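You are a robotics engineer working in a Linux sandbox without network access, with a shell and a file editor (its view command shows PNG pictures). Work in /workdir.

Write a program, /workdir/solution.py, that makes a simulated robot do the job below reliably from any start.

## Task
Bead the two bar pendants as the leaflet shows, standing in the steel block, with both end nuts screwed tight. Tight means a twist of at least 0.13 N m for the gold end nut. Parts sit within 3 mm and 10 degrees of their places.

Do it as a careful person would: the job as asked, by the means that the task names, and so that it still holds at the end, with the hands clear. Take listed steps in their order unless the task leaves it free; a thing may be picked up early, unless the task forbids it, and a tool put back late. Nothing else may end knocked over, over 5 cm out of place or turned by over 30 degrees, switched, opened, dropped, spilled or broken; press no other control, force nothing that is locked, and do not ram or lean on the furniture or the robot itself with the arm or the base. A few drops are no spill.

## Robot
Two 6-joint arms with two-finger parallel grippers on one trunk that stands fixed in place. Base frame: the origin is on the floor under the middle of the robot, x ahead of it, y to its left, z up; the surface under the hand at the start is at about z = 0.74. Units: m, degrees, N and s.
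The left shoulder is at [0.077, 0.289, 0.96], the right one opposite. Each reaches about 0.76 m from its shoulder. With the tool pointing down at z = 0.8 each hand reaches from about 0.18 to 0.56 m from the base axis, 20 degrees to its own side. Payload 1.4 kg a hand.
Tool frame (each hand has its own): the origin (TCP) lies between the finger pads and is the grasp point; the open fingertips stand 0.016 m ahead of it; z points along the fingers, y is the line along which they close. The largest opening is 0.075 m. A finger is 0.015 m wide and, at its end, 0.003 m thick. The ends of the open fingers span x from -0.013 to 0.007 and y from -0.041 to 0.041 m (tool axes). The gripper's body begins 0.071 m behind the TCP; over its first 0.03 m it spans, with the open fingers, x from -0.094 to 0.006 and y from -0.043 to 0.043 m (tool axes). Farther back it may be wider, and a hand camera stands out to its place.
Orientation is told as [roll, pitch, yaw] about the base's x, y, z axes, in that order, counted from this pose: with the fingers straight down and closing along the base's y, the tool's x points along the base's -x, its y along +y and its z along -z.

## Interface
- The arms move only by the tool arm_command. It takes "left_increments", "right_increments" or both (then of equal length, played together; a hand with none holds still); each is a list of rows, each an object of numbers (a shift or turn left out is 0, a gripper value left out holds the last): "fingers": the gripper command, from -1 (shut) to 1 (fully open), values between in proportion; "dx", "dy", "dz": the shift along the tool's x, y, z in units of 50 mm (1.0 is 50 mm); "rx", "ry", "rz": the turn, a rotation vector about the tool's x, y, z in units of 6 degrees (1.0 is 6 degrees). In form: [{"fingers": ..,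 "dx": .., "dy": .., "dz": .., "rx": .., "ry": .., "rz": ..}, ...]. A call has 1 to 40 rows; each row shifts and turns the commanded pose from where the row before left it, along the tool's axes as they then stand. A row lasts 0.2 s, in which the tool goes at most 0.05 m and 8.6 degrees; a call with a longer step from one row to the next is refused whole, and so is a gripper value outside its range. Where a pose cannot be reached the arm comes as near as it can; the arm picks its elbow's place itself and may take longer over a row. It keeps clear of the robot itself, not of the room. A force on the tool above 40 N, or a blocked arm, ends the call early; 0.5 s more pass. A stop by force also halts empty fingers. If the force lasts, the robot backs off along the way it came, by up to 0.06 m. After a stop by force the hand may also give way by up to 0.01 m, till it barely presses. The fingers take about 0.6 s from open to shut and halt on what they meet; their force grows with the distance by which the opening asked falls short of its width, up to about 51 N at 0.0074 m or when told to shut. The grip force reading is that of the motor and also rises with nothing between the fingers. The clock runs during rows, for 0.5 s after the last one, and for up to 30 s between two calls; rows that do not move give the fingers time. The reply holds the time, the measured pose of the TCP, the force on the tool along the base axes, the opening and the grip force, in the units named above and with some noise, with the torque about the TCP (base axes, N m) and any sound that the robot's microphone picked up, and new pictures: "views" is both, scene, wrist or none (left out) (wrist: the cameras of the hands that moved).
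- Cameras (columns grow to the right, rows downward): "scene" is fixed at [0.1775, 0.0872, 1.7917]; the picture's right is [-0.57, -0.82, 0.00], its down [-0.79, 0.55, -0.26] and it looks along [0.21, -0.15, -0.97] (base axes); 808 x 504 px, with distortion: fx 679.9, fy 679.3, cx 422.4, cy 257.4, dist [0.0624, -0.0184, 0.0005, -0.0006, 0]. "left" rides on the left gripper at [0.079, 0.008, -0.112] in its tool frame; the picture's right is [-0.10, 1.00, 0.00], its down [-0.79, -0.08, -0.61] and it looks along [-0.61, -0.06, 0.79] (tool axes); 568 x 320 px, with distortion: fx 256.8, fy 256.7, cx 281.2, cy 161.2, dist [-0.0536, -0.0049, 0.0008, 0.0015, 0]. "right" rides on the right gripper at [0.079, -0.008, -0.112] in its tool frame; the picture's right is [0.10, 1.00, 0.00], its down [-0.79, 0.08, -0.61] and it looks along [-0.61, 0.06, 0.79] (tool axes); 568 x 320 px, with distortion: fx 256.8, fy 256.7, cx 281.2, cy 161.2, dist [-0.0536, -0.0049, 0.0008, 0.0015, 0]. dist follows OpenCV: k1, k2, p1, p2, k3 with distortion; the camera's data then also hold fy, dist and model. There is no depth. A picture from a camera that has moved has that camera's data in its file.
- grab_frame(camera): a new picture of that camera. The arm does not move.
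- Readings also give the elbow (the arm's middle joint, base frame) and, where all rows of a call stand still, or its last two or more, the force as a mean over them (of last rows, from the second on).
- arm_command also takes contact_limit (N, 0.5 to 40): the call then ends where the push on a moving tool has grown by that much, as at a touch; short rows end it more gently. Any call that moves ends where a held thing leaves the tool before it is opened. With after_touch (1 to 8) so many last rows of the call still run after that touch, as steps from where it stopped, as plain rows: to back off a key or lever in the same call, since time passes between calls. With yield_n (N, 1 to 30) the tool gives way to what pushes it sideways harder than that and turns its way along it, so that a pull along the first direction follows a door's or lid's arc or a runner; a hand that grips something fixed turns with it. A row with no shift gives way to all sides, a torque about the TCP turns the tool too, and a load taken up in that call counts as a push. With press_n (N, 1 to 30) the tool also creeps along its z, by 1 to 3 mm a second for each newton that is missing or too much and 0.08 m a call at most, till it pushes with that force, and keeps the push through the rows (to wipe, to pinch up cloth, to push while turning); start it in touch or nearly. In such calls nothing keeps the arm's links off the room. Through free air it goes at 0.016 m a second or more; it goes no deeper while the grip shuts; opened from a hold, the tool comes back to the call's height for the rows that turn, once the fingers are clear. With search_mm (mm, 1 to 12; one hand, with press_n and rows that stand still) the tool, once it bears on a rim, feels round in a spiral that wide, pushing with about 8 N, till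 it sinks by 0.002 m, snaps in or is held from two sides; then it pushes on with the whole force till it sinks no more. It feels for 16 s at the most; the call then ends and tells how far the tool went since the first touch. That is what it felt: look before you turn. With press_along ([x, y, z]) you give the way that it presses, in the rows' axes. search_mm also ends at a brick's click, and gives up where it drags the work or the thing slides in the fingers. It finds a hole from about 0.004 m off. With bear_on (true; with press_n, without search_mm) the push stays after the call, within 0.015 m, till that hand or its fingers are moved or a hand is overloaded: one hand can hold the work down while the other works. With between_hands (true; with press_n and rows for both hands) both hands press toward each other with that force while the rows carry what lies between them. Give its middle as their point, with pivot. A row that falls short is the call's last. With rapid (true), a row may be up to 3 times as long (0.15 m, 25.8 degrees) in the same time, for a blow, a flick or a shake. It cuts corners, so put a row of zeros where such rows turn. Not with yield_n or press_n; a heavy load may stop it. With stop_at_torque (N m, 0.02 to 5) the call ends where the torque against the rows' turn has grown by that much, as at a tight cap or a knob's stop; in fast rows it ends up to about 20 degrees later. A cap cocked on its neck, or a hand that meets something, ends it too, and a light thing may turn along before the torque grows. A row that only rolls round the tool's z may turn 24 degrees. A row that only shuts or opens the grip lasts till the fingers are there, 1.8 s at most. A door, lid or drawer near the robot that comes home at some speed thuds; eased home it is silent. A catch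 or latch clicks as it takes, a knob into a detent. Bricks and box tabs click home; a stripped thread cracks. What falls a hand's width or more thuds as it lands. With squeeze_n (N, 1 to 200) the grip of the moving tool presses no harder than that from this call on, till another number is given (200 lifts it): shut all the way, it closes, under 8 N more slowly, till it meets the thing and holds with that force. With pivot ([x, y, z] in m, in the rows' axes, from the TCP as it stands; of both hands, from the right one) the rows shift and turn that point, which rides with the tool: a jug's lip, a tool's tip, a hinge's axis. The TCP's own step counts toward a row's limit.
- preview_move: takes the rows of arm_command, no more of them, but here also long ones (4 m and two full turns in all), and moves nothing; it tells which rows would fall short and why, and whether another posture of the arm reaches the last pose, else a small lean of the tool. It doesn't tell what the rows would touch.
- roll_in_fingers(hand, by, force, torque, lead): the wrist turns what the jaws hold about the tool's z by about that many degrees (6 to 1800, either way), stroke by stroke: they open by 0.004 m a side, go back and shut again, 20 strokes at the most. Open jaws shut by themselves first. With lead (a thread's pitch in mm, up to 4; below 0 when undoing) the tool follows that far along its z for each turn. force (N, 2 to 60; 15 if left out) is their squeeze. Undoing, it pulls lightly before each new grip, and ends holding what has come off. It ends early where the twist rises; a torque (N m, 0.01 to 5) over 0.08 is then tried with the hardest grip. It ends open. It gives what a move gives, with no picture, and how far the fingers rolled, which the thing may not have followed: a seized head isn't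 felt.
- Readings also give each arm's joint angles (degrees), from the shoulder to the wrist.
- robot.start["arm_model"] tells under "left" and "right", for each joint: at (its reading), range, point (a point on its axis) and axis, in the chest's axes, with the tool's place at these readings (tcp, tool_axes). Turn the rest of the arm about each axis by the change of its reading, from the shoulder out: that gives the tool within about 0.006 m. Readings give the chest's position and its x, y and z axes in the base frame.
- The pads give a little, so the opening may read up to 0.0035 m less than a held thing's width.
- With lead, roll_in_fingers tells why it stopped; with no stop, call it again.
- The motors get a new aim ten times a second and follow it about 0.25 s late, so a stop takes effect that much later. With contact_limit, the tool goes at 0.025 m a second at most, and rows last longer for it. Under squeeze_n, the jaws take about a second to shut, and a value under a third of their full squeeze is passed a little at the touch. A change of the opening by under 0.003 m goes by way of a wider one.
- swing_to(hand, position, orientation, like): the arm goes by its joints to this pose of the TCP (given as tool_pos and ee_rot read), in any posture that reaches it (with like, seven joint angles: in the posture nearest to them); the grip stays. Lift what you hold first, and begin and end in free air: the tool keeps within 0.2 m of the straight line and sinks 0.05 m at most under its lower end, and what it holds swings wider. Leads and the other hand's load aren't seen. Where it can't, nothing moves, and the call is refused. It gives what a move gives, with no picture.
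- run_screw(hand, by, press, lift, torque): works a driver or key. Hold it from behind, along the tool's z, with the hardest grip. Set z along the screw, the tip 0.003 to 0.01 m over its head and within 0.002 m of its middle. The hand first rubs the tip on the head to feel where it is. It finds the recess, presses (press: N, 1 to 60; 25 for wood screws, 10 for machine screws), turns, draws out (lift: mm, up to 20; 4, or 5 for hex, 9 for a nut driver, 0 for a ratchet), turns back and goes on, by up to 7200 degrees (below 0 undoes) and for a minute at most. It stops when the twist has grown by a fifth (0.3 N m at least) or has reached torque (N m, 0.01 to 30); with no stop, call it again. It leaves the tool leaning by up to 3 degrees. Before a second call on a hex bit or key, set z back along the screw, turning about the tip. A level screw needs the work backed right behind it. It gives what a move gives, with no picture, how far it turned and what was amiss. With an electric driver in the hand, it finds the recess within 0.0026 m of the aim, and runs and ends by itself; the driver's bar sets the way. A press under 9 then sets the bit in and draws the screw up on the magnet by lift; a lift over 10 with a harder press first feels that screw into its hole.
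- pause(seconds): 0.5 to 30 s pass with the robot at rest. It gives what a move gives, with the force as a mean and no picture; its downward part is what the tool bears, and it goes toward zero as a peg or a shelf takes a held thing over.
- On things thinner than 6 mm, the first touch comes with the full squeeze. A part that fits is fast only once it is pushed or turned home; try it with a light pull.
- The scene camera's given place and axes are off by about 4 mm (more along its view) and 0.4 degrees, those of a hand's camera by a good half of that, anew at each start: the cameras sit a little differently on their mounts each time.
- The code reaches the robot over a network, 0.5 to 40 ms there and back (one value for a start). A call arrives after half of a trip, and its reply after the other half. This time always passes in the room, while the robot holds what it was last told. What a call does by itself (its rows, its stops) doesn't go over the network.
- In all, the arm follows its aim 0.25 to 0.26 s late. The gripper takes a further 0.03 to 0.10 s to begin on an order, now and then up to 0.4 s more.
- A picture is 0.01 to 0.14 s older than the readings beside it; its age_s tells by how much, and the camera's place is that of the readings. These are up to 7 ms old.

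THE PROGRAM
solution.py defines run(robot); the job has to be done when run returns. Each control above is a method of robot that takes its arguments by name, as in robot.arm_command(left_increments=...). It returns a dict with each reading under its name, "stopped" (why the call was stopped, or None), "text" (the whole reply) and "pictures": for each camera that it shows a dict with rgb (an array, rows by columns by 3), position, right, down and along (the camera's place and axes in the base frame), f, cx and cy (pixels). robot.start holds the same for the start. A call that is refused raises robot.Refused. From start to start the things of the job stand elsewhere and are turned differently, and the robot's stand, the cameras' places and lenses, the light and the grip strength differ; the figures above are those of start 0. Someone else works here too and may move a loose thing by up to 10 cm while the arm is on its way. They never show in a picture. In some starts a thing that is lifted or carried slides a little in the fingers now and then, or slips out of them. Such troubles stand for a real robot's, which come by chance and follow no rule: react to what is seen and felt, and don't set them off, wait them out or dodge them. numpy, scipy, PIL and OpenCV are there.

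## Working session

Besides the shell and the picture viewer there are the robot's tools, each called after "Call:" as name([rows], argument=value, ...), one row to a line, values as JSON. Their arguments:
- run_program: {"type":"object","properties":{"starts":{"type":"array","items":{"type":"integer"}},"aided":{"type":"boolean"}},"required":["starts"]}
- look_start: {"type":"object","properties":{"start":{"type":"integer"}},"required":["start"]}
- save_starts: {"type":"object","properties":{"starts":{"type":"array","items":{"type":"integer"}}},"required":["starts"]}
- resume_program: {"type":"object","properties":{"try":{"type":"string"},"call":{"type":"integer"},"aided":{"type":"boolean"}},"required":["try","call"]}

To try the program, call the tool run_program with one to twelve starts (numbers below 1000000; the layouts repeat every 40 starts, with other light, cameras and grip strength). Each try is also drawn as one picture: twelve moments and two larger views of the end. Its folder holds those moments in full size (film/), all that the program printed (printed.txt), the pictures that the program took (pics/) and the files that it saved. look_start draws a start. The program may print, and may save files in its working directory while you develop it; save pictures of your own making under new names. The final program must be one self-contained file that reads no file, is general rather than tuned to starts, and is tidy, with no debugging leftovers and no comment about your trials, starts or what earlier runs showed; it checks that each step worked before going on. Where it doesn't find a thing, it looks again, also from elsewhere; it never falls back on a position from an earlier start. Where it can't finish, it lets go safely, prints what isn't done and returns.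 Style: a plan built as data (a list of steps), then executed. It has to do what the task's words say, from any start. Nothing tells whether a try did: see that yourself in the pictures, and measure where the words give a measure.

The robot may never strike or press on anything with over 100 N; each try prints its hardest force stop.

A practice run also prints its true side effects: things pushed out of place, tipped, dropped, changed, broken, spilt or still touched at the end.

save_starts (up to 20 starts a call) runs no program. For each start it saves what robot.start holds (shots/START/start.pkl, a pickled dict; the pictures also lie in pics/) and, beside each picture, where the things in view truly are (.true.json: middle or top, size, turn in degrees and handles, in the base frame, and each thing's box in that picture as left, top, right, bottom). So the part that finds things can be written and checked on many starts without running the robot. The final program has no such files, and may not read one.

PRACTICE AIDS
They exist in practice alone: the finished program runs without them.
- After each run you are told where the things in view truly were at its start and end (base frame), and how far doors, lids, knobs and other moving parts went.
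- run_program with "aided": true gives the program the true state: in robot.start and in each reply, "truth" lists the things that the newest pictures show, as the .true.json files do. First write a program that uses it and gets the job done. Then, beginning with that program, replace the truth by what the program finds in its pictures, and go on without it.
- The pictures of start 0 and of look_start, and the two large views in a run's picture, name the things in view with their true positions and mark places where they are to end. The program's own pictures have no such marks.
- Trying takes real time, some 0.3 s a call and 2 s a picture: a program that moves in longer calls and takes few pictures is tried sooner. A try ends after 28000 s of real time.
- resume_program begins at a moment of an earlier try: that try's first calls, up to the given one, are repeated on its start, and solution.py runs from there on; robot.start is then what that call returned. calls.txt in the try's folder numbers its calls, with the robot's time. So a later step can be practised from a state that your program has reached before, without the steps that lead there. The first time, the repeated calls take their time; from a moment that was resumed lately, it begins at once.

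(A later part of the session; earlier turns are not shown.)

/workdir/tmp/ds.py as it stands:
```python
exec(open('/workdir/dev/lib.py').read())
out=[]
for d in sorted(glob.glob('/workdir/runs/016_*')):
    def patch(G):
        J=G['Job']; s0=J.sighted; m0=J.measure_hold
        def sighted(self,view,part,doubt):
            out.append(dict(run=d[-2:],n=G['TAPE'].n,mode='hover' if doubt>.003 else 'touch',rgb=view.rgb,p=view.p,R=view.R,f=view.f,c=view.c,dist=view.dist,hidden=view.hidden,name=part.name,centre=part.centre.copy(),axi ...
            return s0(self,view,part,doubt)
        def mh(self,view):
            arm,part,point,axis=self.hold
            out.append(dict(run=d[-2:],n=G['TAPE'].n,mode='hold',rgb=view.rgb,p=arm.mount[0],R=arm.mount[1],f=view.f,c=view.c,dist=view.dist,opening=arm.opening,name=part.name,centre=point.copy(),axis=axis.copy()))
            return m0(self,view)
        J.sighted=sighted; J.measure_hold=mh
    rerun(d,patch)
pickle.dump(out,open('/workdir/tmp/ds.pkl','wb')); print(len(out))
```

```bash
cd /workdir && cat src/60_job.py
```

```text
# ---------------------------------------------------------------- the skills

TAB_PUSHES = np.repeat([[2.5, 0, -0.5], [0.3, 3, -0.5], [2, 0.3, -1], [0.3, 2, -1], [0.3, 0.3, -1.5]], 3, 0)
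TIP_SEARCH = np.array([[0, 0], [-0.7, 0], [1.2, 0], [-2, 0], [0, 1.2], [0, -1.2]]) / 1000
THREAD_TURNS = 6.2
WRIST_STIFFNESS = 0.15      # N m for each degree that the wrist lags
SEATED_TWIST, TIGHT_TWIST, LEAST_TWIST = 0.06, 0.2, 0.155


class Job(Bench):
    """Taking the parts and putting them together."""

    def __init__(self, robot):
        super().__init__(robot)
        self.upright = None

    def pick(self, part, grip):
        """Set the fingertips down on either side of a part and shut them; False if it lies otherwise."""
        arm, R, point, opening = grip
        floor = float(self.fixtures.ground(part.centre))
        height = R[2] @ (point - fingertip(R))

        def level():
            return flat(part.centre) + (floor + height) * UP

        self.use(arm).travel(pose_for(point, level() + 0.025 * UP, R), opening=opening, look=True)
        if not self.as_expected(part):
            return False
        for attempt in range(4):
            arm.go(*(pose_for(point, level() + z * UP, R) for z in (0.016, 0.004)), step=0.004)
            arm.line_up(point, level(), 0.0012)
            depth = level()[2] - arm.lower(point, level()[2] - 0.005)
            if depth > 0.0025:
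                depth = level()[2] - arm.lower(point, level()[2] - 0.011)
            log("touch", round(depth * 1e3, 1))
            if not -0.004 < depth < 0.008:
                raise Trouble("the fingertips did not meet the surface")
            arm.relax(look=True)
            view = self.look()
            log("seen at", round((arm.place(fingertip(R))[2] - floor) * 1e3, 1))
            if attempt < 2 and arm.place(fingertip(R))[2] > floor + 0.003:
                continue
            self.calibration.touched(arm, fingertip(R), floor)
            self.sight(view.at(*self.calibration.camera_pose(arm)), part, 0.005, by_colour=False)
            off = (level() - arm.place(point)) @ rot_z(np.radians(yaw_and_lean(R)[0]))
            log("off", off * 1e3)
            if abs(off[0]) < 0.0025 and abs(off[1]) < 0.0035:
                break
        arm.fingers(0, squeeze_n=part.kind.squeeze)
        log("shut", round(arm.opening * 1e3, 1))
        self.check_hold()
        p, R = arm.pose
        middle = ((part.centre - p) @ R) * [1, 0, 1]
        middle += R[2] * (part.centre[2] - floor - R[2] @ (middle - fingertip(R)))
        self.hold, self.up_at_grip = Hold(arm, part, middle, held_axis(part, R)), R[2]
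        self.parts.remove(part)
        arm.go((p + 0.004 * UP, R), (p + 0.02 * UP, R), step=0.008, look=True)
        self.measure_hold(self.look())
        return True

    def release(self):
        self.check_hold()
        self.hold = None
        self.arm.relax()
        self.arm.fingers(0.025)

    def put_down(self, side):
        """Put the held part on a free place of the board."""
        arm, part, point, axis = self.hold
        placing = self.choices(side, part).put_down(self.hold)
        if placing is None:
            raise Trouble("there is no room to put a part down")
        _, place, R = placing
        log("put down", place * 1e3, np.round(yaw_and_lean(R)), round(angle_between(R @ axis, UP)))
        self.measure_hold(self.hover(lambda: pose_for(point, place + 0.012 * UP, R)))
        arm.lower(point, place[2] - 0.004)
        self.parts.append(part.moved(arm.place(self.hold.point), R @ axis).settled(BOARD_Z))
        self.release()

    def bring(self, name, side):
        """Get a part into a hand that can put it on; returns the tool's axes for that."""
        for _ in range(10):
            if self.hold:
                return self.upright
            part = self.find(name)
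            choices = self.choices(side, part)
            grip = choices.grip(part, self.arm)
            if grip is None:
                raise Trouble(f"there is no way to grip the {name} part")
            self.upright = choices.over_slot(Hold(grip.arm, part, grip.point, held_axis(part, grip.R)), grip.R)
            log("grip", name, part.centre * 1e3, grip.arm.hand, np.round(yaw_and_lean(grip.R)), grip.point * 1e3, self.upright is not None)
            if self.pick(part, grip) and self.upright is None:
                self.put_down(side)
        raise Trouble(f"the {name} part could not be brought into reach")

    def seat(self, name, side):
        """Stand a bar in a slot: a corner of its tab goes in first and slides into the slot's corner."""
        upright = self.bring(name, side)
        arm, way = self.arm, np.array([-1, SIGN[side], 0])
        for twist in np.radians([0, 4, -4, 0, 7, -7]):
            block = self.fixtures.block.R
            R = rot_z(twist) @ upright
            tilt = block @ rot_y(way[0] * TAB_TILT) @ rot_x(-way[1] * TAB_TILT) @ block.T

            def corner():
                return (self.hold.point - (BAR.half + TAB_LENGTH) * self.hold.axis
                        + upright.T @ block @ (way * TAB_HALF))

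            def entry():
                return self.fixtures.slot(side) + block @ (way * [0.0005, 0.003, 0])

            def over():
                return pose_for(corner(), entry() + 0.014 * UP, tilt @ R)

            self.measure_hold(self.hover(over))
            slot = self.fixtures.slot(side)
            self.calibration.block_touched()
            if arm.come_down(corner(), entry(), 0.003, 0.0008) < 0:
                arm.lower(corner(), BLOCK_Z - 0.003)
            nook, pushes = slot + block @ (way * [*SLOT_HALF, 0]), (TAB_PUSHES * (way + UP)) @ block.T
            arm.push_about(corner(), nook - 0.002 * UP, pushes)
            log("  slid", (arm.place(corner()) - nook) @ block * 1e3)
            arm.follow([pose_for(corner(), nook - 0.006 * UP, R)], turn=2.5, push=pushes[-1])
            log("  upright", (arm.place(corner()) - nook) @ block * 1e3)
            point, seated = self.hold.point, slot + BAR.half * UP
            if arm.place(corner())[2] < BLOCK_Z - 0.004:
                arm.follow([pose_for(point, seated, R)], step=0.003, push=-1.5 * UP)
                log("seated", (arm.place(point) - seated) * 1e3)
                if arm.place(point)[2] < seated[2] + 0.0025:
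                    break
            arm.go((flat(arm.pose[0]) + over()[0][2] * UP, arm.pose[1]), step=0.005)
        else:
            raise Trouble("the bar did not go into its slot")
        self.release()
        arm.go(pose_for(point, seated + 0.03 * UP, R), pose_for(point, seated + 0.075 * UP, R),
               step=0.02, look=True)
        self.confirm(name, side)

    def put_on(self, name, side):
        """Bring a bead or a nut onto a bar's tip; returns the tip's place and the tool's axes."""
        R = self.bring(name, side)
        arm, ahead = self.arm, rot_z(np.radians(yaw_and_lean(R)[0]))

        def end():
            return self.hold.point - self.hold.part.kind.half * self.hold.axis

        def over():
            return pose_for(end(), self.fixtures.slot(side) + (BAR_HEIGHT + 0.014) * UP, R)

        enough = 0.0037 if name == "nut" else 0.0048
        for offset in TIP_SEARCH:
            view = self.hover(over)
            self.measure_hold(view)
            tip = self.rod_tip(view, side)
            if tip is None:
                tip = self.fixtures.slot(side) + BAR_HEIGHT * UP
            log("  over", (arm.place(end()) - tip) @ ahead * 1e3)
            self.calibration.block_touched()
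            depth = arm.come_down(end(), tip + ahead[:, :2] @ offset, 0.006)
            if 0.0013 < depth < enough:
                depth = tip[2] - arm.lower(end(), tip[2] - 0.0085)
                log("    again", (arm.place(end()) - tip) @ ahead * 1e3, np.degrees(arm.lag))
            if depth > enough and norm(flat(arm.place(end()) - tip)) < 0.0045:
                return tip, R
            if depth < 0.0003:
                self.met_early(min(0.001 - depth, 0.004))
            arm.go((arm.pose[0] + (depth + 0.006) * UP, arm.pose[1]), step=0.005)
        raise Trouble(f"the {name} part did not go on")

    def string(self, name, side):
        """Thread a bead onto a bar and lower it toward the one before."""
        tip, R = self.put_on(name, side)
        arm, _, point, _ = self.hold
        low = flat(tip) + max(self.height_on_bar(name, side) + 0.002, tip[2] - 0.025) * UP
        arm.follow([pose_for(point, low, R)], step=0.005, look=True)
        log("lowered", (arm.place(point) - low) * 1e3)
        if self.beside_rod(self.look()):
            raise Trouble(f"the {name} bead went down beside the bar")
        self.release()
        arm.go(pose_for(point, tip + 0.012 * UP, R), step=0.012, look=True)
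        self.confirm(name, side)

    def cap(self, name, side):
        """Set a nut on a bar's tip."""
        tip, R = self.put_on(name, side)
        arm, _, point, _ = self.hold
        if arm.lower(point, tip[2] - 0.003) < tip[2] - 0.0005:
            raise Trouble("the nut went down beside the bar")
        arm.follow([pose_for(point, tip + 0.003 * UP, R)], push=-UP)
        log("capped", (arm.place(point) - tip) * 1e3)
        self.release()
        arm.go(pose_for(point, tip + 0.022 * UP, R), step=0.012, look=True)
        self.confirm(name, side)

    def stroke_for(self, side):
        """An arm, and the poses of its widest clockwise stroke about a nut."""
        nut = self.fixtures.slot(side) + (BAR_HEIGHT + 0.001) * UP
        arms = sorted(self.arms.values(), key=lambda arm: arm is not self.arm)
        for span, lean, arm in product(range(90, 10, -10), (15, 21, 27), arms):
            turns = [attitude(arm.bearing(nut) + turn, lean) for turn in np.linspace(span, -span, span // 4 + 2)]
            poses = [pose_for(pad_point(R, 0.0065, 0), nut, R) for R in turns]
            if all(arm.reaches(pose) and self.calibration.joints_for(arm.hand, pose)[2] > arm.STRETCHED
                   for pose in poses):
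                return arm, poses
        raise Trouble("no arm can turn the nut")

    def twist(self, poses, **options):
        """Turn the held nut through poses; tells the wrist's torque at the end."""
        self.check_hold()
        self.arm.follow(poses, **options)
        log("   turned", np.degrees(self.arm.lag), self.arm.reply[self.arm.hand + "_moment"][2], round(self.arm.opening * 1e3, 1))
        return -np.degrees(self.arm.lag[5]) * WRIST_STIFFNESS

    def pull_tight(self, poses, friction):
        """From a stroke's end, turn on in short steps with a hard grip; tells whether the nut is tight."""
        arm, first, at = self.arm, max(0, len(poses) // 2 - 4), len(poses) - 1
        best = 0
        for squeeze in (44, 50, 200):
            arm.go(*poses[first:at][::-1], turn=8.4)
            arm.fingers(0, squeeze_n=squeeze)
            log("squeeze", squeeze, arm.reply[arm.hand + "_grip_force"], round(friction, 3))
            for at in range(first + 1, min(first + 9, len(poses))):
                best = max(best, self.twist(poses[at:at + 1], turn=4.2) - friction)
                if best > TIGHT_TWIST:
                    break
            arm.relax()
            arm.fingers(0.024)
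            if not SEATED_TWIST < best < TIGHT_TWIST:
                break
        log("pulled", round(best, 3))
        if best < LEAST_TWIST:
            arm.go(*poses[at:], turn=8.4)
        return best > LEAST_TWIST

    def tighten(self, name, side):
        """Screw a nut down, stroke by stroke, and pull it tight."""
        arm, poses = self.stroke_for(side)
        self.use(arm).travel((poses[0][0] + 0.025 * UP, poses[0][1]), opening=0.025, look=True)
        self.look()
        arm.go(poses[0], step=0.006)
        torques, span = [], np.degrees(norm(rot_vector(poses[1][1] @ poses[0][1].T))) * (len(poses) - 1)
        for turns in np.arange(span, 360 * (THREAD_TURNS + 3), span) / 360:
            starting = turns < 1.1
            arm.fingers(0, squeeze_n=10 if starting else 26)
            torques.append(self.twist(poses[1:], turn=8.4, push=-1.0 * starting * UP))
            arm.fingers(0.024)
            friction = np.median([0.07, 0.07] + torques[:-1][:10])
            seated = turns > THREAD_TURNS or (not starting and torques[-1] > friction + SEATED_TWIST)
            if seated and self.pull_tight(poses, friction):
                arm.go((arm.pose[0] + 0.03 * UP, arm.pose[1]), step=0.01, look=True)
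                self.look()
                return
            arm.go(*poses[-2::-1], turn=8.4)
        raise Trouble("the nut did not get tight")

    def free_hand(self, keep=()):
        """Open the working hand and lift it clear, after putting down what it holds, unless that is kept."""
        arm = self.arm
        if arm is None:
            return
        arm.relax()
        if self.hold and arm.opening < HELD_WIDTHS[0]:
            self.hold = None
        if self.hold and self.hold.part.name not in keep:
            self.put_down(arm.hand)
        if not self.hold:
            arm.fingers(max(arm.opening, 0.025))
        arm.go(*arm.way_up(arm.pose))
```

```bash
cd /workdir && cat src/40_arm.py
```

```text
# ---------------------------------------------------------------- where the hands truly are

class Calibration:
    """Kalman estimate of both arms' errors and of the block's place, refined by every picture."""

    OFFSET, SAG, PLAY, LOCAL = slice(0, 6), slice(6, 10), slice(10, 16), slice(16, 22)
    TOOL, ROOT, SIZE = slice(22, 28), slice(28, 34), 34
    USUAL = np.radians(np.r_[np.zeros(6), 0.05, 0.05, 0.4, 1.0, -0.11, [-0.03] * 5, np.zeros(16), -0.9, 0])
    SPREAD = np.r_[np.radians([0.3, 0.3, 0.3, 2.5, 1.5, 2, 0.03, 0.08, 0.2, 0.5] + [0.03] * 6),
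                   np.radians([0.06, 0.06, 0.06, 0.1, 0.1, 0.1]),
                   [0.0007] * 3, np.radians([0.3] * 3), [0.004] * 3, np.radians([0.2, 0.3, 0.6])]

    def __init__(self):
        self.index = {hand: np.arange(self.SIZE) + i * self.SIZE for i, hand in enumerate(HANDS)}
        self.start_over(np.zeros(3))

    def start_over(self, board):
        """Know nothing but the board's place."""
        self.board = board
        self.x = np.r_[self.USUAL, self.USUAL, Fixtures(board).block.place]
        self.P = np.diag(np.r_[self.SPREAD, self.SPREAD, 0.002, 0.002, 0.015] ** 2)
        for shift, turn in ((0.015 * np.eye(3)[0], 0), (0.015 * np.eye(3)[1], 0), (0, 0.017)):
            common = np.zeros(len(self.x))
            for hand, index in self.index.items():
                common[index[self.ROOT]] = np.r_[shift + turn * np.cross(UP, BASE[hand] - board), turn * UP]
            self.P += np.outer(common, common)
        self.seen_at = {}

    def fixtures(self):
        return Fixtures(self.board, self.x[-3:])

    def displacement(self, hand, place):
        """How far the errors of an arm's root shift its hand near a place."""
        root = self.x[self.index[hand]][self.ROOT]
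        return flat(root[:3] + np.cross(root[3:], flat(place - BASE[hand])))

    def block_touched(self):
        """The block is loose, so that work on it may shift it."""
        self.P[-3:, -3:] += np.diag([0.0004, 0.0004, 0.004]) ** 2

    def bend(self, hand, q, play, e):
        return (e[self.OFFSET] + e[self.LOCAL] + e[self.PLAY] * play
                + np.r_[0, e[self.SAG] * gravity_load(hand, q), 0])

    def true_pose(self, hand, q, play, e=None):
        e = self.x[self.index[hand]] if e is None else e
        p, R = forward(hand, q + self.bend(hand, q, play, e))
        tool, root = e[self.TOOL], e[self.ROOT]
        tip = rot(root[3:])
        return BASE[hand] + root[:3] + tip @ (p + R @ tool[:3] - BASE[hand]), tip @ R @ rot(tool[3:])

    def joints_for(self, hand, pose, play=0.0):
        """The joint readings at which the tool truly has this pose."""
        e = self.x[self.index[hand]]
        tool, root = e[self.TOOL], e[self.ROOT]
        tip = rot(root[3:]).T
        R = tip @ pose[1] @ rot(tool[3:]).T
        q = inverse(hand, (BASE[hand] + tip @ (pose[0] - root[:3] - BASE[hand]) - R @ tool[:3], R))
        return q - self.bend(hand, q - self.bend(hand, q, play, e), play, e)

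    def forget(self, hand, q):
        """The local part of the error fades as the arm leaves the place of its last picture."""
        moved = norm(q - self.seen_at.get(hand, q))
        self.seen_at[hand] = q
        keep = 0.97 * np.exp(-moved / 0.3)
        i = self.index[hand][self.LOCAL]
        self.x[i] *= keep
        self.P[i] *= keep
        self.P[:, i] *= keep
        self.P[i, i] += (1 - keep ** 2) * self.SPREAD[self.LOCAL] ** 2

    def camera_pose(self, arm, e=None):
        p, R = self.true_pose(arm.hand, arm.q, arm.play, e)
        return p + R @ arm.mount[0], R @ arm.mount[1]

    def touched(self, arm, point, z):
        """Learn from a point of the tool being at a known height."""
        def height(e):
            p, R = self.true_pose(arm.hand, arm.q, arm.play, e)
            return p[2] + R[2] @ point

        self.forget(arm.hand, arm.q)
        index, slopes = self.index[arm.hand], np.zeros(len(self.x))
        now = height(self.x[index])
        slopes[index] = [(height(self.x[index] + step) - now) / 1e-5 for step in 1e-5 * np.eye(self.SIZE)]
        gain = self.P @ slopes / (slopes @ self.P @ slopes + 0.0004 ** 2)
        self.x += gain * (z - now)
        self.P -= np.outer(gain, slopes @ self.P)

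    def locate(self, arm, view, empty_slots):
        """Pose a hand's picture by the fixtures in it, and learn from it. Tells what share fitted."""
        index = self.index[arm.hand]
        self.forget(arm.hand, arm.q)
        view.p, view.R = self.camera_pose(arm)
        slopes = np.zeros((9, len(self.x)))
        slopes[6:, -3:] = np.eye(3)
        for i, step in zip(index, 1e-5 * np.eye(self.SIZE)):
            p, R = self.camera_pose(arm, self.x[index] + step)
            spin = R @ view.R.T
            slopes[:6, i] = np.r_[p - view.p, spin[2, 1], spin[0, 2], spin[1, 0]] / 1e-5
        prior = slopes @ self.P @ slopes.T
        fixtures = self.fixtures()
        doubt = np.sqrt(np.trace(prior[3:6, 3:6])) * view.f[0]
        result = None
        if doubt < 6:
            result = fit_fixtures(view, fixtures, prior, (5, 3, 2, 2), empty_slots)
        if result is None or result[2].sum() < 0.6 * len(result[2]):
            turn = rough_turn(view, fixtures, 32 if doubt > 6 else 12)
            loose = prior + np.diag([0.003] * 3 + [0.02] * 3 + [0] * 3) ** 2
            result = fit_fixtures(view, fixtures, loose, (8, 6, 4, 3, 2, 2), empty_slots,
                                  np.r_[0, 0, 0, turn, 0, 0, 0])
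        d, information, fits = result
        view.fits = fits
        if fits.sum() < max(25, (0.55 if doubt < 6 else 0.72) * len(fits)):
            return 0.0
        gain = self.P @ slopes.T @ np.linalg.solve(np.eye(9) + information @ prior, information)
        if doubt < 6:
            self.x += self.P @ slopes.T @ np.linalg.solve(prior, d)
        else:
            self.x += gain @ d
        self.P -= gain @ slopes @ self.P
        self.P = (self.P + self.P.T) / 2
        view.p, view.R = self.camera_pose(arm)
        return fits.mean()


# ---------------------------------------------------------------- moving an arm

TRAVEL_Z = 0.9
STILL = [{"dx": 0.0}]
TRUNK = Box([0, 0, 0], np.array([0.156, 0.6]), TABLE_Z, 0.848)
TRUNK_CORNER = np.array([0.164, 0.855])
BULKY_POINTS = np.array([[0.086, y, -0.117, 0.017] for y in (-0.008, 0.008)]
                        + [[x, s * y, z, 0.004] for s in (-1, 1) for x, y, z in (
                            (0.007, 0.035, 0.016), (0.007, 0.057, -0.055), (-0.092, 0.057, -0.055),
                            (0.007, 0.045, -0.1), (-0.092, 0.045, -0.1))])


def finger_command(opening):
    return float(np.clip(2 * opening / MAX_OPENING - 1, -1, 1))


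class Arm:
    """One arm, moved to true poses, with the friction of its joints fed forward."""

    FRICTION = np.radians([0.22, 0.75, 0.55, 0.43, 0.4, 0.33])
    STIFFNESS = np.array([80.0, 80, 80, 10, 10, 10])
    PLAY_WIDTH = np.radians(0.1)
    STRETCHED = np.radians(-36)
    HELD_UP = np.radians(3.2)       # the shoulder's lag, for each metre of reach, that friction cannot explain
    SHOULDER, WRIST = np.array([0, 1, 0, 0, 0, 0]), np.array([0, 0, 0, 1, 1, 0])

    def __init__(self, robot, hand, calibration):
        self.robot, self.hand, self.calibration = robot, hand, calibration
        self.mount = nominal_mount(hand)
        self.mount_doubt = np.diag([0.002, 0.0015, 0.0025] + [0.004] * 3) ** 2
        self.q, self.play = None, np.zeros(6)
        self.read(robot.start)
        self.aim, self.anchored = None, False
        self.trunk_margin, self.met_trunk = 0.0, False

    def read(self, reply):
        """Take over the readings; joint angles and tool pose together give finer joint angles."""
        hand = self.hand
        coarse = np.delete(reply[hand + "_joint angles"], 2)
        coarse = np.radians(coarse - JOINT_ZEROS) * JOINT_SIGNS[hand]
        turn = Rotation.from_euler("xyz", reply[hand + "_ee_rot"], degrees=True).as_matrix()
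        p, R = forward(hand, coarse)
        weight = np.array([10.0] * 3 + [1.0] * 3)
        miss = np.r_[reply[hand + "_tool_pos"] - p, rot_vector(turn @ DOWN @ R.T)] * weight
        slopes = jacobian(hand, coarse) * weight[:, None]
        q = coarse + np.linalg.solve(slopes.T @ slopes + np.eye(6), slopes.T @ miss)
        if self.q is not None:
            self.play = np.clip(self.play + (q - self.q) / self.PLAY_WIDTH, -1, 1)
        self.q, self.reply = q, reply
        self.opening = reply[hand + "_opening"]

    @property
    def pose(self):
        return self.calibration.true_pose(self.hand, self.q, self.play)

    @property
    def lag(self):
        """How far each joint is behind its aim."""
        return inverse(self.hand, self.aim) - self.q

    def place(self, point):
        """Where a point of the tool is."""
        p, R = self.pose
        return p + R @ point

    def reaches(self, pose, margin=5.0):
        """Whether a pose is so many degrees inside the joints' limits, and clear of the trunk."""
        q = self.calibration.joints_for(self.hand, pose)
        points = chain(self.hand, q)[0]
        if (min((q - JOINT_LOW).min(), (JOINT_HIGH - q).min()) < np.radians(margin)
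                or norm(points[4] - pose[0]) > 0.06 or norm(flat(points[3] - BASE[self.hand])) < 0.2):
            return False
        return self.trunk_gap(pose) > 0.001 * margin

    def trunk_gap(self, pose):
        """How far the hand is from where the robot takes its trunk to be."""
        p, R = forward(self.hand, self.calibration.joints_for(self.hand, pose))
        beyond = (p + BULKY_POINTS[:, :3] @ R.T)[:, ::2] - TRUNK_CORNER
        return (box_distance(beyond) - BULKY_POINTS[:, 3]).min() - self.trunk_margin

    def stretch(self, pose):
        """How near to straight the elbow is at a pose, from 0 when well bent to 1 at its limit."""
        elbow = self.calibration.joints_for(self.hand, pose)[2]
        return max(0, (elbow - self.STRETCHED) / (JOINT_LOW[2] - self.STRETCHED))

    def wrist_bulk(self, pose):
        """The middles of balls that take up the room of the wrist and its motor."""
        axes = chain(self.hand, self.calibration.joints_for(self.hand, pose))[1]
        return pose[0] - pose[1] @ WRIST_TO_TCP + np.outer([0, 0.04, 0.075], axes[:, 0])

    def blindness(self, pose):
        """How likely the trunk is to hide the fingertips from the camera, from 0 to 1."""
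        p = pose[0] - self.calibration.displacement(self.hand, pose[0])
        eye = p + pose[1] @ self.mount[0]
        return np.mean([TRUNK.hides(p - 0.014 * UP, eye, margin) for margin in (0.006, 0.002, -0.002, -0.006, -0.01)])

    def eased(self, pose):
        """A pose near this one, at its height, that is well in reach."""
        base = BASE[self.hand]
        easy = (flat(base) + 0.36 * unit(flat(pose[0] - base)) + UP * pose[0][2],
                attitude(self.bearing(pose[0]), 15))
        trials = (between(pose, easy, t) for t in np.arange(0, 1, 0.04))
        return next((trial for trial in trials if self.reaches(trial)), easy)

    def way_up(self, pose):
        """Poses from a low pose up to the height of travel."""
        p, R = pose
        heights = [z for z in p[2] + np.array([0.012, 0.035, 0.07, 0.11]) if z < TRAVEL_Z - 0.01]
        way = [(flat(p) + UP * z, R) for z in heights + [max(TRAVEL_Z, p[2])]]
        return [self.eased(step) if step[0][2] > p[2] + 0.02 else step for step in way]

    def bearing(self, point):
        way = point - BASE[self.hand]
        return np.degrees(np.arctan2(way[1], way[0]))

    def anchor(self):
        """Give the motors an aim that is known: the pose that they are at."""
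        self.aim = forward(self.hand, self.q)
        angles = Rotation.from_matrix(self.aim[1] @ DOWN).as_euler("xyz", degrees=True)
        try:
            self.read(self.robot.swing_to(hand=self.hand, position=self.aim[0].tolist(),
                                          orientation=angles.tolist()))
            self.anchored = True
        except self.robot.Refused:
            self.anchored = False

    def row_to(self, q):
        """Rows that take the motors' aim to these joint angles; the robot rounds them as here."""
        goal = forward(self.hand, q)
        start = self.aim
        n = int(max(norm(goal[0] - start[0]) / 0.048, norm(rot_vector(goal[1] @ start[1].T)) / 0.145)) + 1
        rows = []
        for i in range(n):
            p, R = between(start, goal, (i + 1) / n)
            shift = ((p - self.aim[0]) @ self.aim[1]).round(4)
            turn = np.degrees(rot_vector(self.aim[1].T @ R)).round(2)
            rows.append(dict(zip(("dx", "dy", "dz", "rx", "ry", "rz"), np.r_[shift / 0.05, turn / 6].tolist())))
            self.aim = self.aim[0] + self.aim[1] @ shift, self.aim[1] @ rot(np.radians(turn))
        return rows

    def send(self, rows, look=False, **options):
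        """Play rows; tells whether all of them ran."""
        if look:
            rows = rows + STILL
        for first in range(0, len(rows), 40):
            views = "wrist" if look and first + 40 >= len(rows) else "none"
            reply = self.robot.arm_command(**{self.hand + "_increments": rows[first:first + 40]},
                                           views=views, **options)
            self.read(reply)
            if reply["stopped"] or "as far as the arm can" in reply["text"]:
                log("short", [line for line in reply["text"].split("\n") if "as far as" in line])
                self.met_trunk = "robot's body" in reply["text"]
                self.anchor()
                return False
        return True

    def move(self, rows, look=False):
        """Play rows, and wait for an elbow that is stretched or far behind, as it is slow to come to rest."""
        stretched = min(self.q[2], inverse(self.hand, self.aim)[2]) < self.STRETCHED
        done = self.send(rows + 2 * stretched * STILL, look and not stretched)
        if not stretched and abs(self.lag[2]) < 1.7 * self.FRICTION[2]:
            return done
        for _ in range(8):
            before = self.q
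            self.send(STILL)
            if abs(self.q - before).max() < np.radians(0.1):
                break
        return self.send([], look) and done

    def give(self, q, force):
        """How far the joints must be aimed past these angles for the tool to push with a force."""
        return jacobian(self.hand, q)[:3].T @ force / self.STIFFNESS

    def follow(self, poses, step=0.03, turn=6.0, opening=None, push=0 * UP, look=False):
        """Move the tool along straight lines through true poses, pushing with a force."""
        hand, model = self.hand, self.calibration
        path, last = [], self.pose
        for pose in poses:
            angle = np.degrees(norm(rot_vector(pose[1] @ last[1].T)))
            n = int(max(norm(pose[0] - last[0]) / step, angle / turn)) + 1
            path += [between(last, pose, (i + 1) / n) for i in range(n)]
            last = pose
        slack = model.x[model.index[hand]][model.PLAY]
        link, rows, travel = self.q + slack * self.play, [], np.zeros(6)
        for pose in path:
            goal = model.joints_for(hand, pose)
            change, link = goal - link, goal
            travel = np.where(change * travel > 0, travel + change, change)
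            give = self.give(goal, push)
            way = np.clip((travel + give) / np.radians(0.04), -1, 1)
            if not rows:
                rows += self.row_to(self.q + give + 0.7 * self.FRICTION * way)
            rows += self.row_to(goal + give + (self.FRICTION - slack) * way)
        if opening is not None:
            rows[0]["fingers"] = finger_command(opening)
        return self.move(rows, look)

    def go(self, *poses, **options):
        """Move through free air."""
        if not self.follow(poses, **options):
            self.trunk_margin += 0.004 * self.met_trunk
            raise Trouble(f"the {self.hand} arm was stopped on its way")
        if not self.anchored:
            self.anchor()

    def travel(self, goal, **options):
        """Go up, across and down to a pose."""
        up, down = self.way_up(self.pose), self.way_up(goal)[::-1]
        ends = []
        for p, R in (up[-1], down[0]):
            yaw, lean = yaw_and_lean(R)
            ends.append(np.r_[p, (yaw - self.bearing(p) + 180) % 360 - 180, lean])
        change = abs(ends[1] - ends[0])
        count = int(max(norm(change[:3]) / 0.038, norm(change[3:]) / 7)) + 1
        across = [self.eased((v[:3], attitude(self.bearing(v[:3]) + v[3], v[4])))
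                  for v in np.linspace(*ends, count + 1)[1:-1]]
        self.go(*up, *across, *down, goal, step=0.042, turn=8.3, **options)

    def change_for(self, point, place):
        """Turns of the shoulder and the wrist alone that take a point of the tool to a place."""
        used, change = np.flatnonzero(self.SHOULDER + self.WRIST), np.zeros(6)
        for _ in range(3):
            p, R = self.calibration.true_pose(self.hand, self.q + change, self.play)
            slopes = jacobian(self.hand, self.q + change)
            slopes = slopes[:3] + np.cross(slopes[3:].T, R @ point).T
            change[used] += np.linalg.solve(slopes[:, used], place - p - R @ point)
        return change

    def turn_joints(self, change, steps=2, look=False):
        """Turn some joints; the others stay, held by their friction alone."""
        way = np.sign(change)
        lag = self.lag * way
        lag = way * np.where(lag > 0.4 * self.FRICTION, np.minimum(lag, 2.5 * self.FRICTION), 0.8 * self.FRICTION)
        rows = [self.row_to(self.q + lag + change * (i + 1) / steps) for i in range(steps)]
        return self.move(sum(rows, []), look)

    def relax(self, look=False):
        """Stop pushing."""
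        self.turn_joints(np.zeros(6), 1, look)

    def line_up(self, point, place, within=0.0005):
        """Turn the wrist till the shoulder alone would take a point of the tool to a place."""
        for _ in range(5):
            change = self.change_for(point, place) * self.WRIST
            miss = abs(change) * norm(jacobian(self.hand, self.q)[:3].T)
            log("    line up", miss[3:5] * np.sign(change[3:5]) * 1e3, np.degrees(self.lag))
            if norm(miss) < within:
                break
            self.turn_joints(change * (miss > 0.4 * within))

    def lower(self, point, z):
        """Take a point of the tool down by the shoulder alone, to a height or till it is held up.

        Tells the height reached. Far out, friction alone can stop the shoulder, so it is tried again.
        """
        for attempt in range(4):
            place = self.place(point)
            lever = np.cross(jacobian(self.hand, self.q)[3:, 1], place - chain(self.hand, self.q)[0][0])[2]
            self.turn_joints(self.SHOULDER * (z - place[2]) / lever, int(abs(z - place[2]) / 0.003) + 1)
            reached = self.place(point)[2]
            log("    lower", np.array([place[2] - z, reached - z]) * 1e3, np.degrees([self.lag[1], self.HELD_UP * abs(lever)]))
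            if (reached < z + 0.002 or self.lag[1] > self.HELD_UP * abs(lever)
                    or (attempt and reached > place[2] - 0.0008)):
                break
        return reached

    def come_down(self, point, place, beyond, within=0.0005):
        """From just above, take a point of the tool through a place; tells how far below it got."""
        self.line_up(point, place, 0.002)
        self.lower(point, place[2] + 0.004)
        self.line_up(point, place, within)
        z = self.lower(point, place[2] - beyond)
        log("    down", (self.place(point) - place) * 1e3, np.degrees(self.lag))
        return place[2] - z

    def push_about(self, point, place, forces):
        """With the shoulder bearing down toward a place, push with one force after another."""
        goal, rows = self.q + self.change_for(point, place), []
        for force in forces:
            give = self.give(goal, force) * [1, 0, 0, 1, 1, 1]
            rows += self.row_to(goal + give + self.SHOULDER * (self.give(goal, force * UP) + self.FRICTION))
        self.move(rows)

    def fingers(self, opening, look=False, **options):
        self.send([{"fingers": finger_command(opening)}] + STILL, look, **options)

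    def picture(self):
        """The newest picture, posed in the tool frame, with the hand marked."""
        pictures = self.reply.get("pictures") or {}
        if self.hand not in pictures:
            pictures = self.robot.grab_frame(camera=self.hand)["pictures"]
        view = View(pictures[self.hand]).at(*self.mount)
        view.hidden = cover(view, hand_hulls(self.opening), 4)
        return view

    def learn_mount(self):
        """Find where the camera sits from a picture of the open, empty fingers."""
        view = self.picture()
        first = np.trace(self.mount_doubt[:3, :3]) > 0.002 ** 2
        d, information, fits = fit_mount(view, self.opening, self.mount_doubt,
                                            (10, 8, 6, 4, 3, 2, 2) if first else (3, 2, 2))
        if fits.mean() > 0.7:
            view = view.nudged(d)
            self.mount = view.p, view.R
            self.mount_doubt = np.linalg.inv(np.linalg.inv(self.mount_doubt) + information)
        return fits.mean() > 0.7
```

```bash
cd /workdir && cat dev/lib.py dev/ed.py dev/build.py && ls dev tmp | head -150 | tr '\n' ' ' && ls -la runs/03*/tape.pkl | awk '{print $5, $9}' | tr '\n' ' '; df -h . | tail -1
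```

```text
import sys,glob,pickle
sys.path.insert(0,'/workdir/dev')
for _f in sorted(glob.glob('/workdir/src/*.py')): exec(compile(open(_f).read(),_f,'exec'))
_main=globals().get('run')
exec(open('/workdir/dev/tail.py').read())
run=_main
def last_run(start=None): return sorted(glob.glob('/workdir/runs/*_start%s'%('*' if start is None else start)))[-1]
def load_tape(d): return [(n,k,_unpack(r)) for n,k,r in pickle.load(open(d+'/tape.pkl','rb'))]
def crop(rgb,uv,h=40,S=4,flip=False):
    M=np.float32([[1/S,0,uv[0]-h+.5/S],[0,1/S,uv[1]-h+.5/S]])
    im=cv2.warpAffine(np.ascontiguousarray(rgb[...,::-1]),M,(2*h*S,2*h*S),flags=cv2.INTER_CUBIC|cv2.WARP_INVERSE_MAP)
    return im[::-1,::-1].copy() if flip else im
def sheet(ims,n,name='/workdir/tmp/a.png'):
    ims=list(ims)+[ims[0]*0]*(-len(ims)%n); cv2.imwrite(name,np.vstack([np.hstack(ims[i:i+n]) for i in range(0,len(ims),n)]))
def label(im,t): cv2.putText(im,str(t),(3,14),0,.45,(0,255,0),1,cv2.LINE_AA); return im
def scatter(x,y,cols=None,size=420,title=''):
    x=np.array(x,float);y=np.array(y,float); im=np.full((size,size,3),255,np.uint8)
    def sc(v): lo,hi=v.min(),v.max(); hi+=1e-9; return lo,hi,40+(v-lo)/(hi-lo)*(size-55)
    a,b,u=sc(x); c,d,w=sc(y)
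    for t in np.linspace(0,1,5):
        k=int(40+t*(size-55)); cv2.line(im,(k,0),(k,size),(225,)*3); cv2.line(im,(0,size-k),(size,size-k),(225,)*3)
        cv2.putText(im,'%.3g'%(a+t*(b-a)),(k-18,size-8),0,.35,(0,0,0)); cv2.putText(im,'%.3g'%(c+t*(d-c)),(0,size-k),0,.35,(0,0,0))
    for i in range(len(x)): cv2.circle(im,(int(u[i]),size-int(w[i])),3,(0,0,0) if cols is None else tuple(int(t) for t in cols[i]),-1)
    cv2.putText(im,title,(50,12),0,.45,(0,0,0)); return im
def overlay(view,pts,centre=None,h=20,S=10,flip=True,stretch=False):
    uv=view.project(pts); c=uv.mean(0) if centre is None else np.array(centre,float)
    im=crop(view.rgb,c,h,S)
    if stretch: im=((im-float(im.min()))/(float(im.max())-im.min())*255).astype(np.uint8)
    for u in (uv-c+h)*S-.5: cv2.circle(im,(int(u[0]*4),int(u[1]*4)),5,(0,255,0),-1,cv2.LINE_AA,2)
    return im[::-1,::-1].copy() if flip else im
def replay(exp,tape,upto=None):
    """runs an experiment file on a tape, offline"""
    global TAPE
    TAPE=Tape(None,tape+'/tape.pkl',upto); exec(open(exp).read(),globals())
    try: run(TAPE)
    except ReplayEnd as e: _print(e)
def rerun(d,patch=None,quiet=True):
    """replays a run offline with the solution.py that it ran; returns its globals"""
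    s=open(d+'/solution.py').read(); G={'__name__':'x'}; exec(compile(s,'old','exec'),G)
    if quiet: G['print']=lambda *a,**k:None
    if patch: patch(G)
    G['TAPE']=G['Tape'](None,d+'/tape.pkl')
    try: G['MAIN'](G['TAPE'])
    except BaseException as e: _print('  end:',repr(e)[:100])
    return G
def sub(f,a,b,n=1):
    f='/workdir/'+f; s=open(f).read(); assert a in s,(f,a); open(f,'w').write(s.replace(a,b) if n==0 else s.replace(a,b,n))
def span(f,a,b,new):
    """replace from the start of a up to (not including) b; b=None: to the end"""
    f='/workdir/'+f; s=open(f).read(); i=s.index(a); j=len(s) if b is None else s.index(b,i+1); open(f,'w').write(s[:i]+new+s[j:])
"""build.py [final] | [experiment.py] [tape upto]"""
import sys,glob
def source(): return '\n\n'.join(open(f).read().rstrip('\n')+'\n' for f in sorted(glob.glob('/workdir/src/*.py')))
if __name__=='__main__':
    a=sys.argv[1:]; s=source()
    if a[:1]!=['final']:
        if a and a[0].endswith('.py'): s+='\n\n'+open(a.pop(0)).read()
        s+='\nMAIN = run\nRESUME = %r\n'%((a[0],int(a[1])) if a else (),)+open('/workdir/dev/tail.py').read()
    compile(s,'solution.py','exec'); open('/workdir/solution.py','w').write(s)
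dev: bias.py build.py downs.py ds.py ed.py fits.py holds.py insp.py layouts.pkl lg.sh lib.py nuts.py plan.py poses.py strip.py sum.py sv.py svl.py tail.py tr.py  tmp: a.png an.py an2.py ard.py ard2.py b.png ba.py c.py cases.pkl cases2.pkl det.py det2.py det3.py det4.py det5.py ds.py e.py e1.py ed1.py h.py h2.py i1.txt i2.txt insp_028_start140.pkl insp_028_start145.pkl insp_028_start157.pkl insp_029_start121.pkl insp_029_start122.pkl insp_029_start125.pkl insp_029_start133.pkl insp_029_start134.pkl insp_029_start140.pkl insp_029_start145.pkl insp_029_start167.pkl insp_029_start171.pkl insp_029_start178.pkl lags.pkl m0.png m12.png m18.png m6.png mont.py o0.txt o1.txt onrod.pkl p1.txt p2.txt plan_all.txt q.py q2.py q3.py rows.pkl rows2.pkl s176.pkl src_027 src_028 src_029 src_030 src_old stack.pkl t.py t2.py t3.py t4.py t5.py tab.py 17321926 runs/030_start176/tape.pkl 19027335 runs/030_start180/tape.pkl 30813427 runs/030_start182/tape.pkl 25874175 runs/030_start187/tape.pkl 24122427 runs/030_start188/tape.pkl 29028686 runs/030_start191/tape.pkl 23490312 runs/030_start201/tape.pkl 24097783 runs/030_start211/tape.pkl 29710762 runs/030_start213/tape.pkl 23397668 runs/030_start214/tape.pkl 26399497 runs/030_start215/tape.pkl 25852299 runs/031_start176/tape.pkl 24896663 runs/031_start182/tape.pkl 23855362 runs/031_start197/tape.pkl 19171187 runs/031_start213/tape.pkl /dev/vda        252G  3.5G   78G   5% /
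```

```bash
cd /workdir && cat dev/plan.py; cat dev/tail.py 2>/dev/null | head -150; cat tmp/e.py
```

```text
"""ideal-world run of the planner on layouts"""
exec(open('/workdir/dev/lib.py').read())
import time
LAY=pickle.load(open('/workdir/dev/layouts.pkl','rb'))
def tname(t):
    n=t['name']; return 'bar' if 'bar' in n else 'nut' if 'nut' in n else n.split()[0]
class RB:
    Refused=Exception
    start=pickle.load(open('/workdir/shots/0/start.pkl','rb'))
def world(i,az=None):
    L=LAY[i]; job=Job(RB); b=[t for t in L if 'board' in t['name']][0]
    job.calibration.start_over(np.array([b['centre'][0],b['centre'][1],0.]))
    F=job.fixtures
    job.parts=[Part("bar", place + BAR.half * UP) for place in F.board.point(STAND_ON_BOARD + BARS_IN_STAND)]
    for t in L:
        if 'bead' in t['name'].split() or 'nut' in t['name']:
            c=np.array(t['centre']); tilt=t['tilt'] if 15<t['tilt']<165 else 0
            job.parts.append(Part(tname(t),c).resting(float(F.ground(c)),tilt,t['yaw'] if az is None else az))
    return job
def play(job,only=None):
    out=[]
    for skill,name,side in PLAN:
        if skill is Job.tighten:
            if only is None: a,p=job.stroke_for(side); out.append(f'T{a.hand[0]}{len(p)}/{yaw_and_lean(p[0][1])[1]:.0f}')
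            continue
        try: part=job.find(name)
        except Trouble: out.append(name+'?'); job.strung[side].append(name); continue
        s=name[:2]+(str(round(part.tilt)) if part.tilt>15 else '')+':'
        if only and not only(part): job.parts.remove(part); job.strung[side].append(name); continue
        for k in range(7):
            ch=job.choices(side,part); g=ch.grip(part,job.arm)
            if g is None: s+='NOGRIP'; break
            job.arm=g.arm; h=Hold(g.arm,part,g.point,held_axis(part,g.R))
            y,l=yaw_and_lean(g.R); s+=f'{g.arm.hand[0]}{l:.0f}'+('e' if abs(h.axis[1])>.7 else '')
            if ch.over_slot(h,g.R) is not None: break
            _,place,R=ch.put_down(h); job.parts.remove(part)
            part=part.moved(place,R@h.axis); s+=f'>{yaw_and_lean(R)[1]:.0f}'+(f'({part.tilt:.0f})' if part.tilt>1 else '')+','
            part=part.settled(BOARD_Z); job.parts.append(part)
        else: s+='LOOP'
        job.parts.remove(part); job.strung[side].append(name); out.append(s)
    return out
if __name__=='__main__':
    for i in [int(a) for a in sys.argv[1:]] or range(40):
        t=time.process_time(); o=play(world(i)); print(i,*[x for x in o if not x.endswith(('l21','r21')) or ',' in x],'%.0fs'%(time.process_time()-t))


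# ================================================================ development harness
import pickle as _pickle, os as _os, traceback as _tb
np.set_printoptions(precision=2, suppress=True, linewidth=190)


def _pack(r):
    r = dict(r)
    if r.get('pictures'):
        r['pictures'] = {k: dict(v, rgb=cv2.imencode('.png', v['rgb'])[1]) for k, v in r['pictures'].items()}
    return r


def _unpack(r):
    r = dict(r)
    if r.get('pictures'):
        r['pictures'] = {k: dict(v, rgb=cv2.imdecode(v['rgb'], 1)) for k, v in r['pictures'].items()}
    return r


class ReplayEnd(BaseException):
    pass


class Tape:
    """Records calls; replays the first `upto` calls of an old tape before going live."""
    def __init__(s, robot, old=None, upto=None):
        s.robot = robot; s.old = _pickle.load(open(old, 'rb')) if old else None
        s.upto = (len(s.old) - 1 if upto is None else upto) if old else 0
        s.Refused = robot.Refused if robot else type('Refused', (Exception,), {})
        s.start = _unpack(s.old[0][2]) if old else robot.start
        s.log = [('start', {}, _pack(s.start))]; s.truth = s.start.get('truth'); s.pics = 0; s.t = 0; s.seen = {}

    @property
    def n(s): return len(s.log) - 1

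    def __getattr__(s, name):
        def call(**kw):
            i = len(s.log)
            if i <= s.upto:
                if s.old[i][0] != name: raise ReplayEnd(f'diverged at {i}: {name} for {s.old[i][0]}')
                s.log.append(s.old[i]); r = _unpack(s.old[i][2])
            elif s.robot is None: raise ReplayEnd('end of tape')
            else:
                r = getattr(s.robot, name)(**kw); s.log.append((name, kw, _pack(r)))
            if r.get('truth'): s.truth = r['truth']
            s.t = r.get('t', s.t)
            if s.robot and s.t > 2000: raise ReplayEnd('cut off')
            if r.get('stopped'): print('!!!! stopped', i, r['stopped'])
            s.pics += len(r.get('pictures') or {})
            return r
        return call


_print = print


def print(*a, **k):
    if globals().get('TAPE') is None or TAPE.robot is None: _print(*a, **k)
    elif TAPE.n >= TAPE.upto:
        with open('log.txt', 'a') as f: _print(*a, file=f)


def log(*a):
    if globals().get('TAPE') is not None: print(TAPE.n, '%.0f' % TAPE.t, *a)


def run(robot):
    global TAPE
    TAPE = Tape(robot, *RESUME)
    try:
        MAIN(TAPE)
    except (Exception, ReplayEnd):
        print(_tb.format_exc()); _print(_tb.format_exc()[-300:])
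    finally:
        _pickle.dump(TAPE.log, open('tape.pkl', 'wb'))
        _print('calls', TAPE.n, 'pictures', TAPE.pics)
PLAN = PLAN[:10]
_OFF = cycle([[.0065,0],[-.0075,0],[.008,.002],[.006,-.002],[.003,.0065]])
def _string(self, name, side):
    R = self.bring(name, side)
    arm, ahead = self.arm, rot_z(np.radians(yaw_and_lean(R)[0]))
    end = lambda: self.hold.point - self.hold.part.kind.half * self.hold.axis
    over = lambda: pose_for(end(), self.fixtures.slot(side) + (BAR_HEIGHT + 0.014) * UP, R)
    view = self.hover(over); self.measure_hold(view)
    tip = self.rod_tip(view, side)
    if tip is not None:
        off = np.array(next(_OFF)); at = tip + ahead[:, :2] @ off
        depth = arm.come_down(end(), at, 0.006)
        if depth < .0048: depth = tip[2] - arm.lower(end(), tip[2] - 0.0085)
        log("BESIDE", off * 1e3, depth * 1e3)
        if depth > .0045:
            low = flat(at) + max(self.height_on_bar(name, side) + 0.002, tip[2] - 0.025) * UP
            arm.follow([pose_for(self.hold.point, low, R)], step=0.005, look=True)
            self.look()
            log("BESIDE lowered", (arm.place(self.hold.point) - low) * 1e3)
        arm.go((flat(arm.pose[0]) + over()[0][2] * UP, arm.pose[1]), step=0.005)
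    Job.string(self, name, side)
PLAN = [(_string if s is Job.string else s, n, d) for s, n, d in PLAN]
```

```bash
cd /workdir && cat dev/sv.py dev/svl.py; cat tmp/t5.py | head -50; grep -n "=====\|parts\|hold\|shut" runs/030_start180/log.txt | head -40 | cut -c1-220
```

```text
"""sv.py out pattern...: collects survey views (and later looks) with the truth in the program's frame"""
exec(open('/workdir/dev/ds.py').read().split("def collect")[0])
LAY=pickle.load(open('/workdir/dev/layouts.pkl','rb'))
def tname(t):
    n=t['name']; return 'bar' if 'bar' in n else 'nut' if 'nut' in n else n.split()[0]
def pk(view): return dict(rgb=cv2.imencode('.png',view.rgb)[1],p=view.p,R=view.R,f=view.f,c=view.c,dist=view.dist,hidden=np.packbits(view.hidden),located=view.located)
def unpk(o):
    rgb=cv2.imdecode(o['rgb'],1); v=mk(dict(o,rgb=rgb,hidden=np.unpackbits(o['hidden']).reshape(rgb.shape[:2])>0)); v.located=o['located']; return v
def collect(pats):
  out={}
  for d in sorted(sum((glob.glob('/workdir/runs/'+p+'*') for p in pats),[])):
    rec=dict(extra=[])
    def patch(G):
        J=G['Job']; s0=J.survey; l0=J.look
        def survey(self,views):
            s0(self,views); T=G['TAPE']; rec['views']=[pk(v) for v in views]; rec['board']=self.fixtures.board.place; rec['block']=self.fixtures.block.place
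            seen=[]
            for n,k,r in T.log:
                for t in r.get('truth') or []:
                    if ('bead' in t['name'].split() or 'nut' in t['name']) and not any(t['name']==u['name'] and norm(np.array(t['centre'])-u['centre'])<.008 for u in seen): seen.append(t)
            rec['truth']=[(tname(t),T.to_world(t['centre']),t['tilt'],t['yaw']) for t in seen]
            if not d.split('/')[-1].startswith('026'): raise G['ReplayEnd']('done')
        def look(self,arm):
            v=l0(self,arm)
            if 'views' in rec: rec['extra'].append(pk(v))
            return v
        J.survey=survey; J.look=look
    rerun(d,patch)
    if 'views' in rec: out[int(d.split('start')[-1])]=rec
  return out
if __name__=='__main__' and len(sys.argv)>2:
    out=collect(sys.argv[2:]); pickle.dump(out,open('/workdir/tmp/'+sys.argv[1],'wb')); print({k:(len(v['views']),len(v['truth']),len(v['extra'])) for k,v in out.items()})
exec(open('/workdir/dev/lib.py').read())
def mk(o):
    v=View(dict(rgb=o['rgb'],position=o['p'],right=o['R'][:,0],down=o['R'][:,1],along=o['R'][:,2],f=o['f'][0],fy=o['f'][1],cx=o['c'][0],cy=o['c'][1],dist=o['dist']))
    v.hidden=o['hidden'] if 'hidden' in o else cover(v,hand_hulls(o['opening']),1); return v
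def unpk(o):
    rgb=cv2.imdecode(o['rgb'],1); v=mk(dict(o,rgb=rgb,hidden=np.unpackbits(o['hidden']).reshape(rgb.shape[:2])>0)); v.located=o['located']; return v
def load_sv():
    D={}
    for f in sorted(glob.glob('/workdir/tmp/sv*.pkl')): D.update(pickle.load(open(f,'rb')))
    return D
import glob,re,numpy as np
np.set_printoptions(precision=2,suppress=True)
for s in (121,125,133,157):
    f='/workdir/runs/028_start%d/log.txt'%s; R={}; prev=''
    for l in open(f):
        m=re.search(r'look (\w)',l)
        if m: h=m.group(1)
        if 'line up' in l and 'line up' in prev:
            R.setdefault((h,int(l.split()[0])//110),[]).append(np.array(re.findall(r'\[(.*?)\]',l)[1].split(),float)[[0,2,5]])
        prev=l
    print(s,*[f'{k[0]}{k[1]*110}:{np.median(v,0)}' for k,v in sorted(R.items())])
1:0 0 ===== seat bar left 0
17:22 66 parts bar[ 398. -189.] bar[ 402. -129.] blue[225. -44.] red[298. -26.] black[220. 283.] blue[320. -91.] pink[374. 315.] yellow[ 188. -106.] purple[317. 269.] green[463. 249.] nut[ 463. -109.] white[274. 293.] nu
28:28 86 shut 12.8
30:29 88 hold [-0.13  0.   15.08] [-0.58  0.    0.22] 0.25
33:30 92 hold [ 0.23  0.21 15.85] [0.36 0.21 0.77] 0.25
44:40 107 ===== seat bar right 0
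55:46 118 shut 13.0
57:47 120 hold [-0.96  0.13 15.38] [-0.7   0.12  0.26] 0.27
61:49 124 ===== seat bar right 1
75:68 166 parts bar[ 402. -129.] red[299. -26.] blue[320. -90.] blue[225. -45.] yellow[ 187. -106.] green[463. 249.] pink[374. 313.] purple[317. 267.] black[219. 281.] nut[ 462. -109.] nut[ 393. -288.] white[273. 290.] w
80:71 180 ===== seat bar right 2
94:92 226 parts bar[ 398. -189.] red[298. -26.] blue[320. -90.] blue[225. -45.] black[219. 283.] purple[317. 269.] yellow[ 188. -106.] pink[374. 314.] green[463. 249.] white[273. 293.] nut[ 462. -109.] nut[ 393. -286.] w
99:93 240 ===== seat bar right 3
115:117 310 parts bar[ 402. -129.] blue[320. -90.] blue[225. -45.] yellow[ 187. -106.] black[219. 283.] red[299. -25.] green[462. 250.] purple[317. 269.] pink[373. 314.] nut[ 462. -109.] nut[ 393. -288.] white[273. 293.]
120:118 324 ===== seat bar right 4
134:133 364 parts bar[ 398. -189.] red[299. -26.] blue[320. -90.] blue[225. -45.] pink[374. 314.] black[220. 283.] green[463. 250.] yellow[ 188. -106.] purple[317. 268.] nut[ 463. -109.] white[274. 293.] nut[ 394. -288.]
139:136 384 ===== seat bar right 5
153:157 429 parts bar[ 402. -129.] red[299. -25.] blue[321. -90.] blue[225. -45.] yellow[ 188. -106.] green[463. 249.] pink[374. 312.] purple[317. 267.] black[220. 281.] nut[ 462. -109.] white[273. 290.] nut[ 393. -287.]
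```

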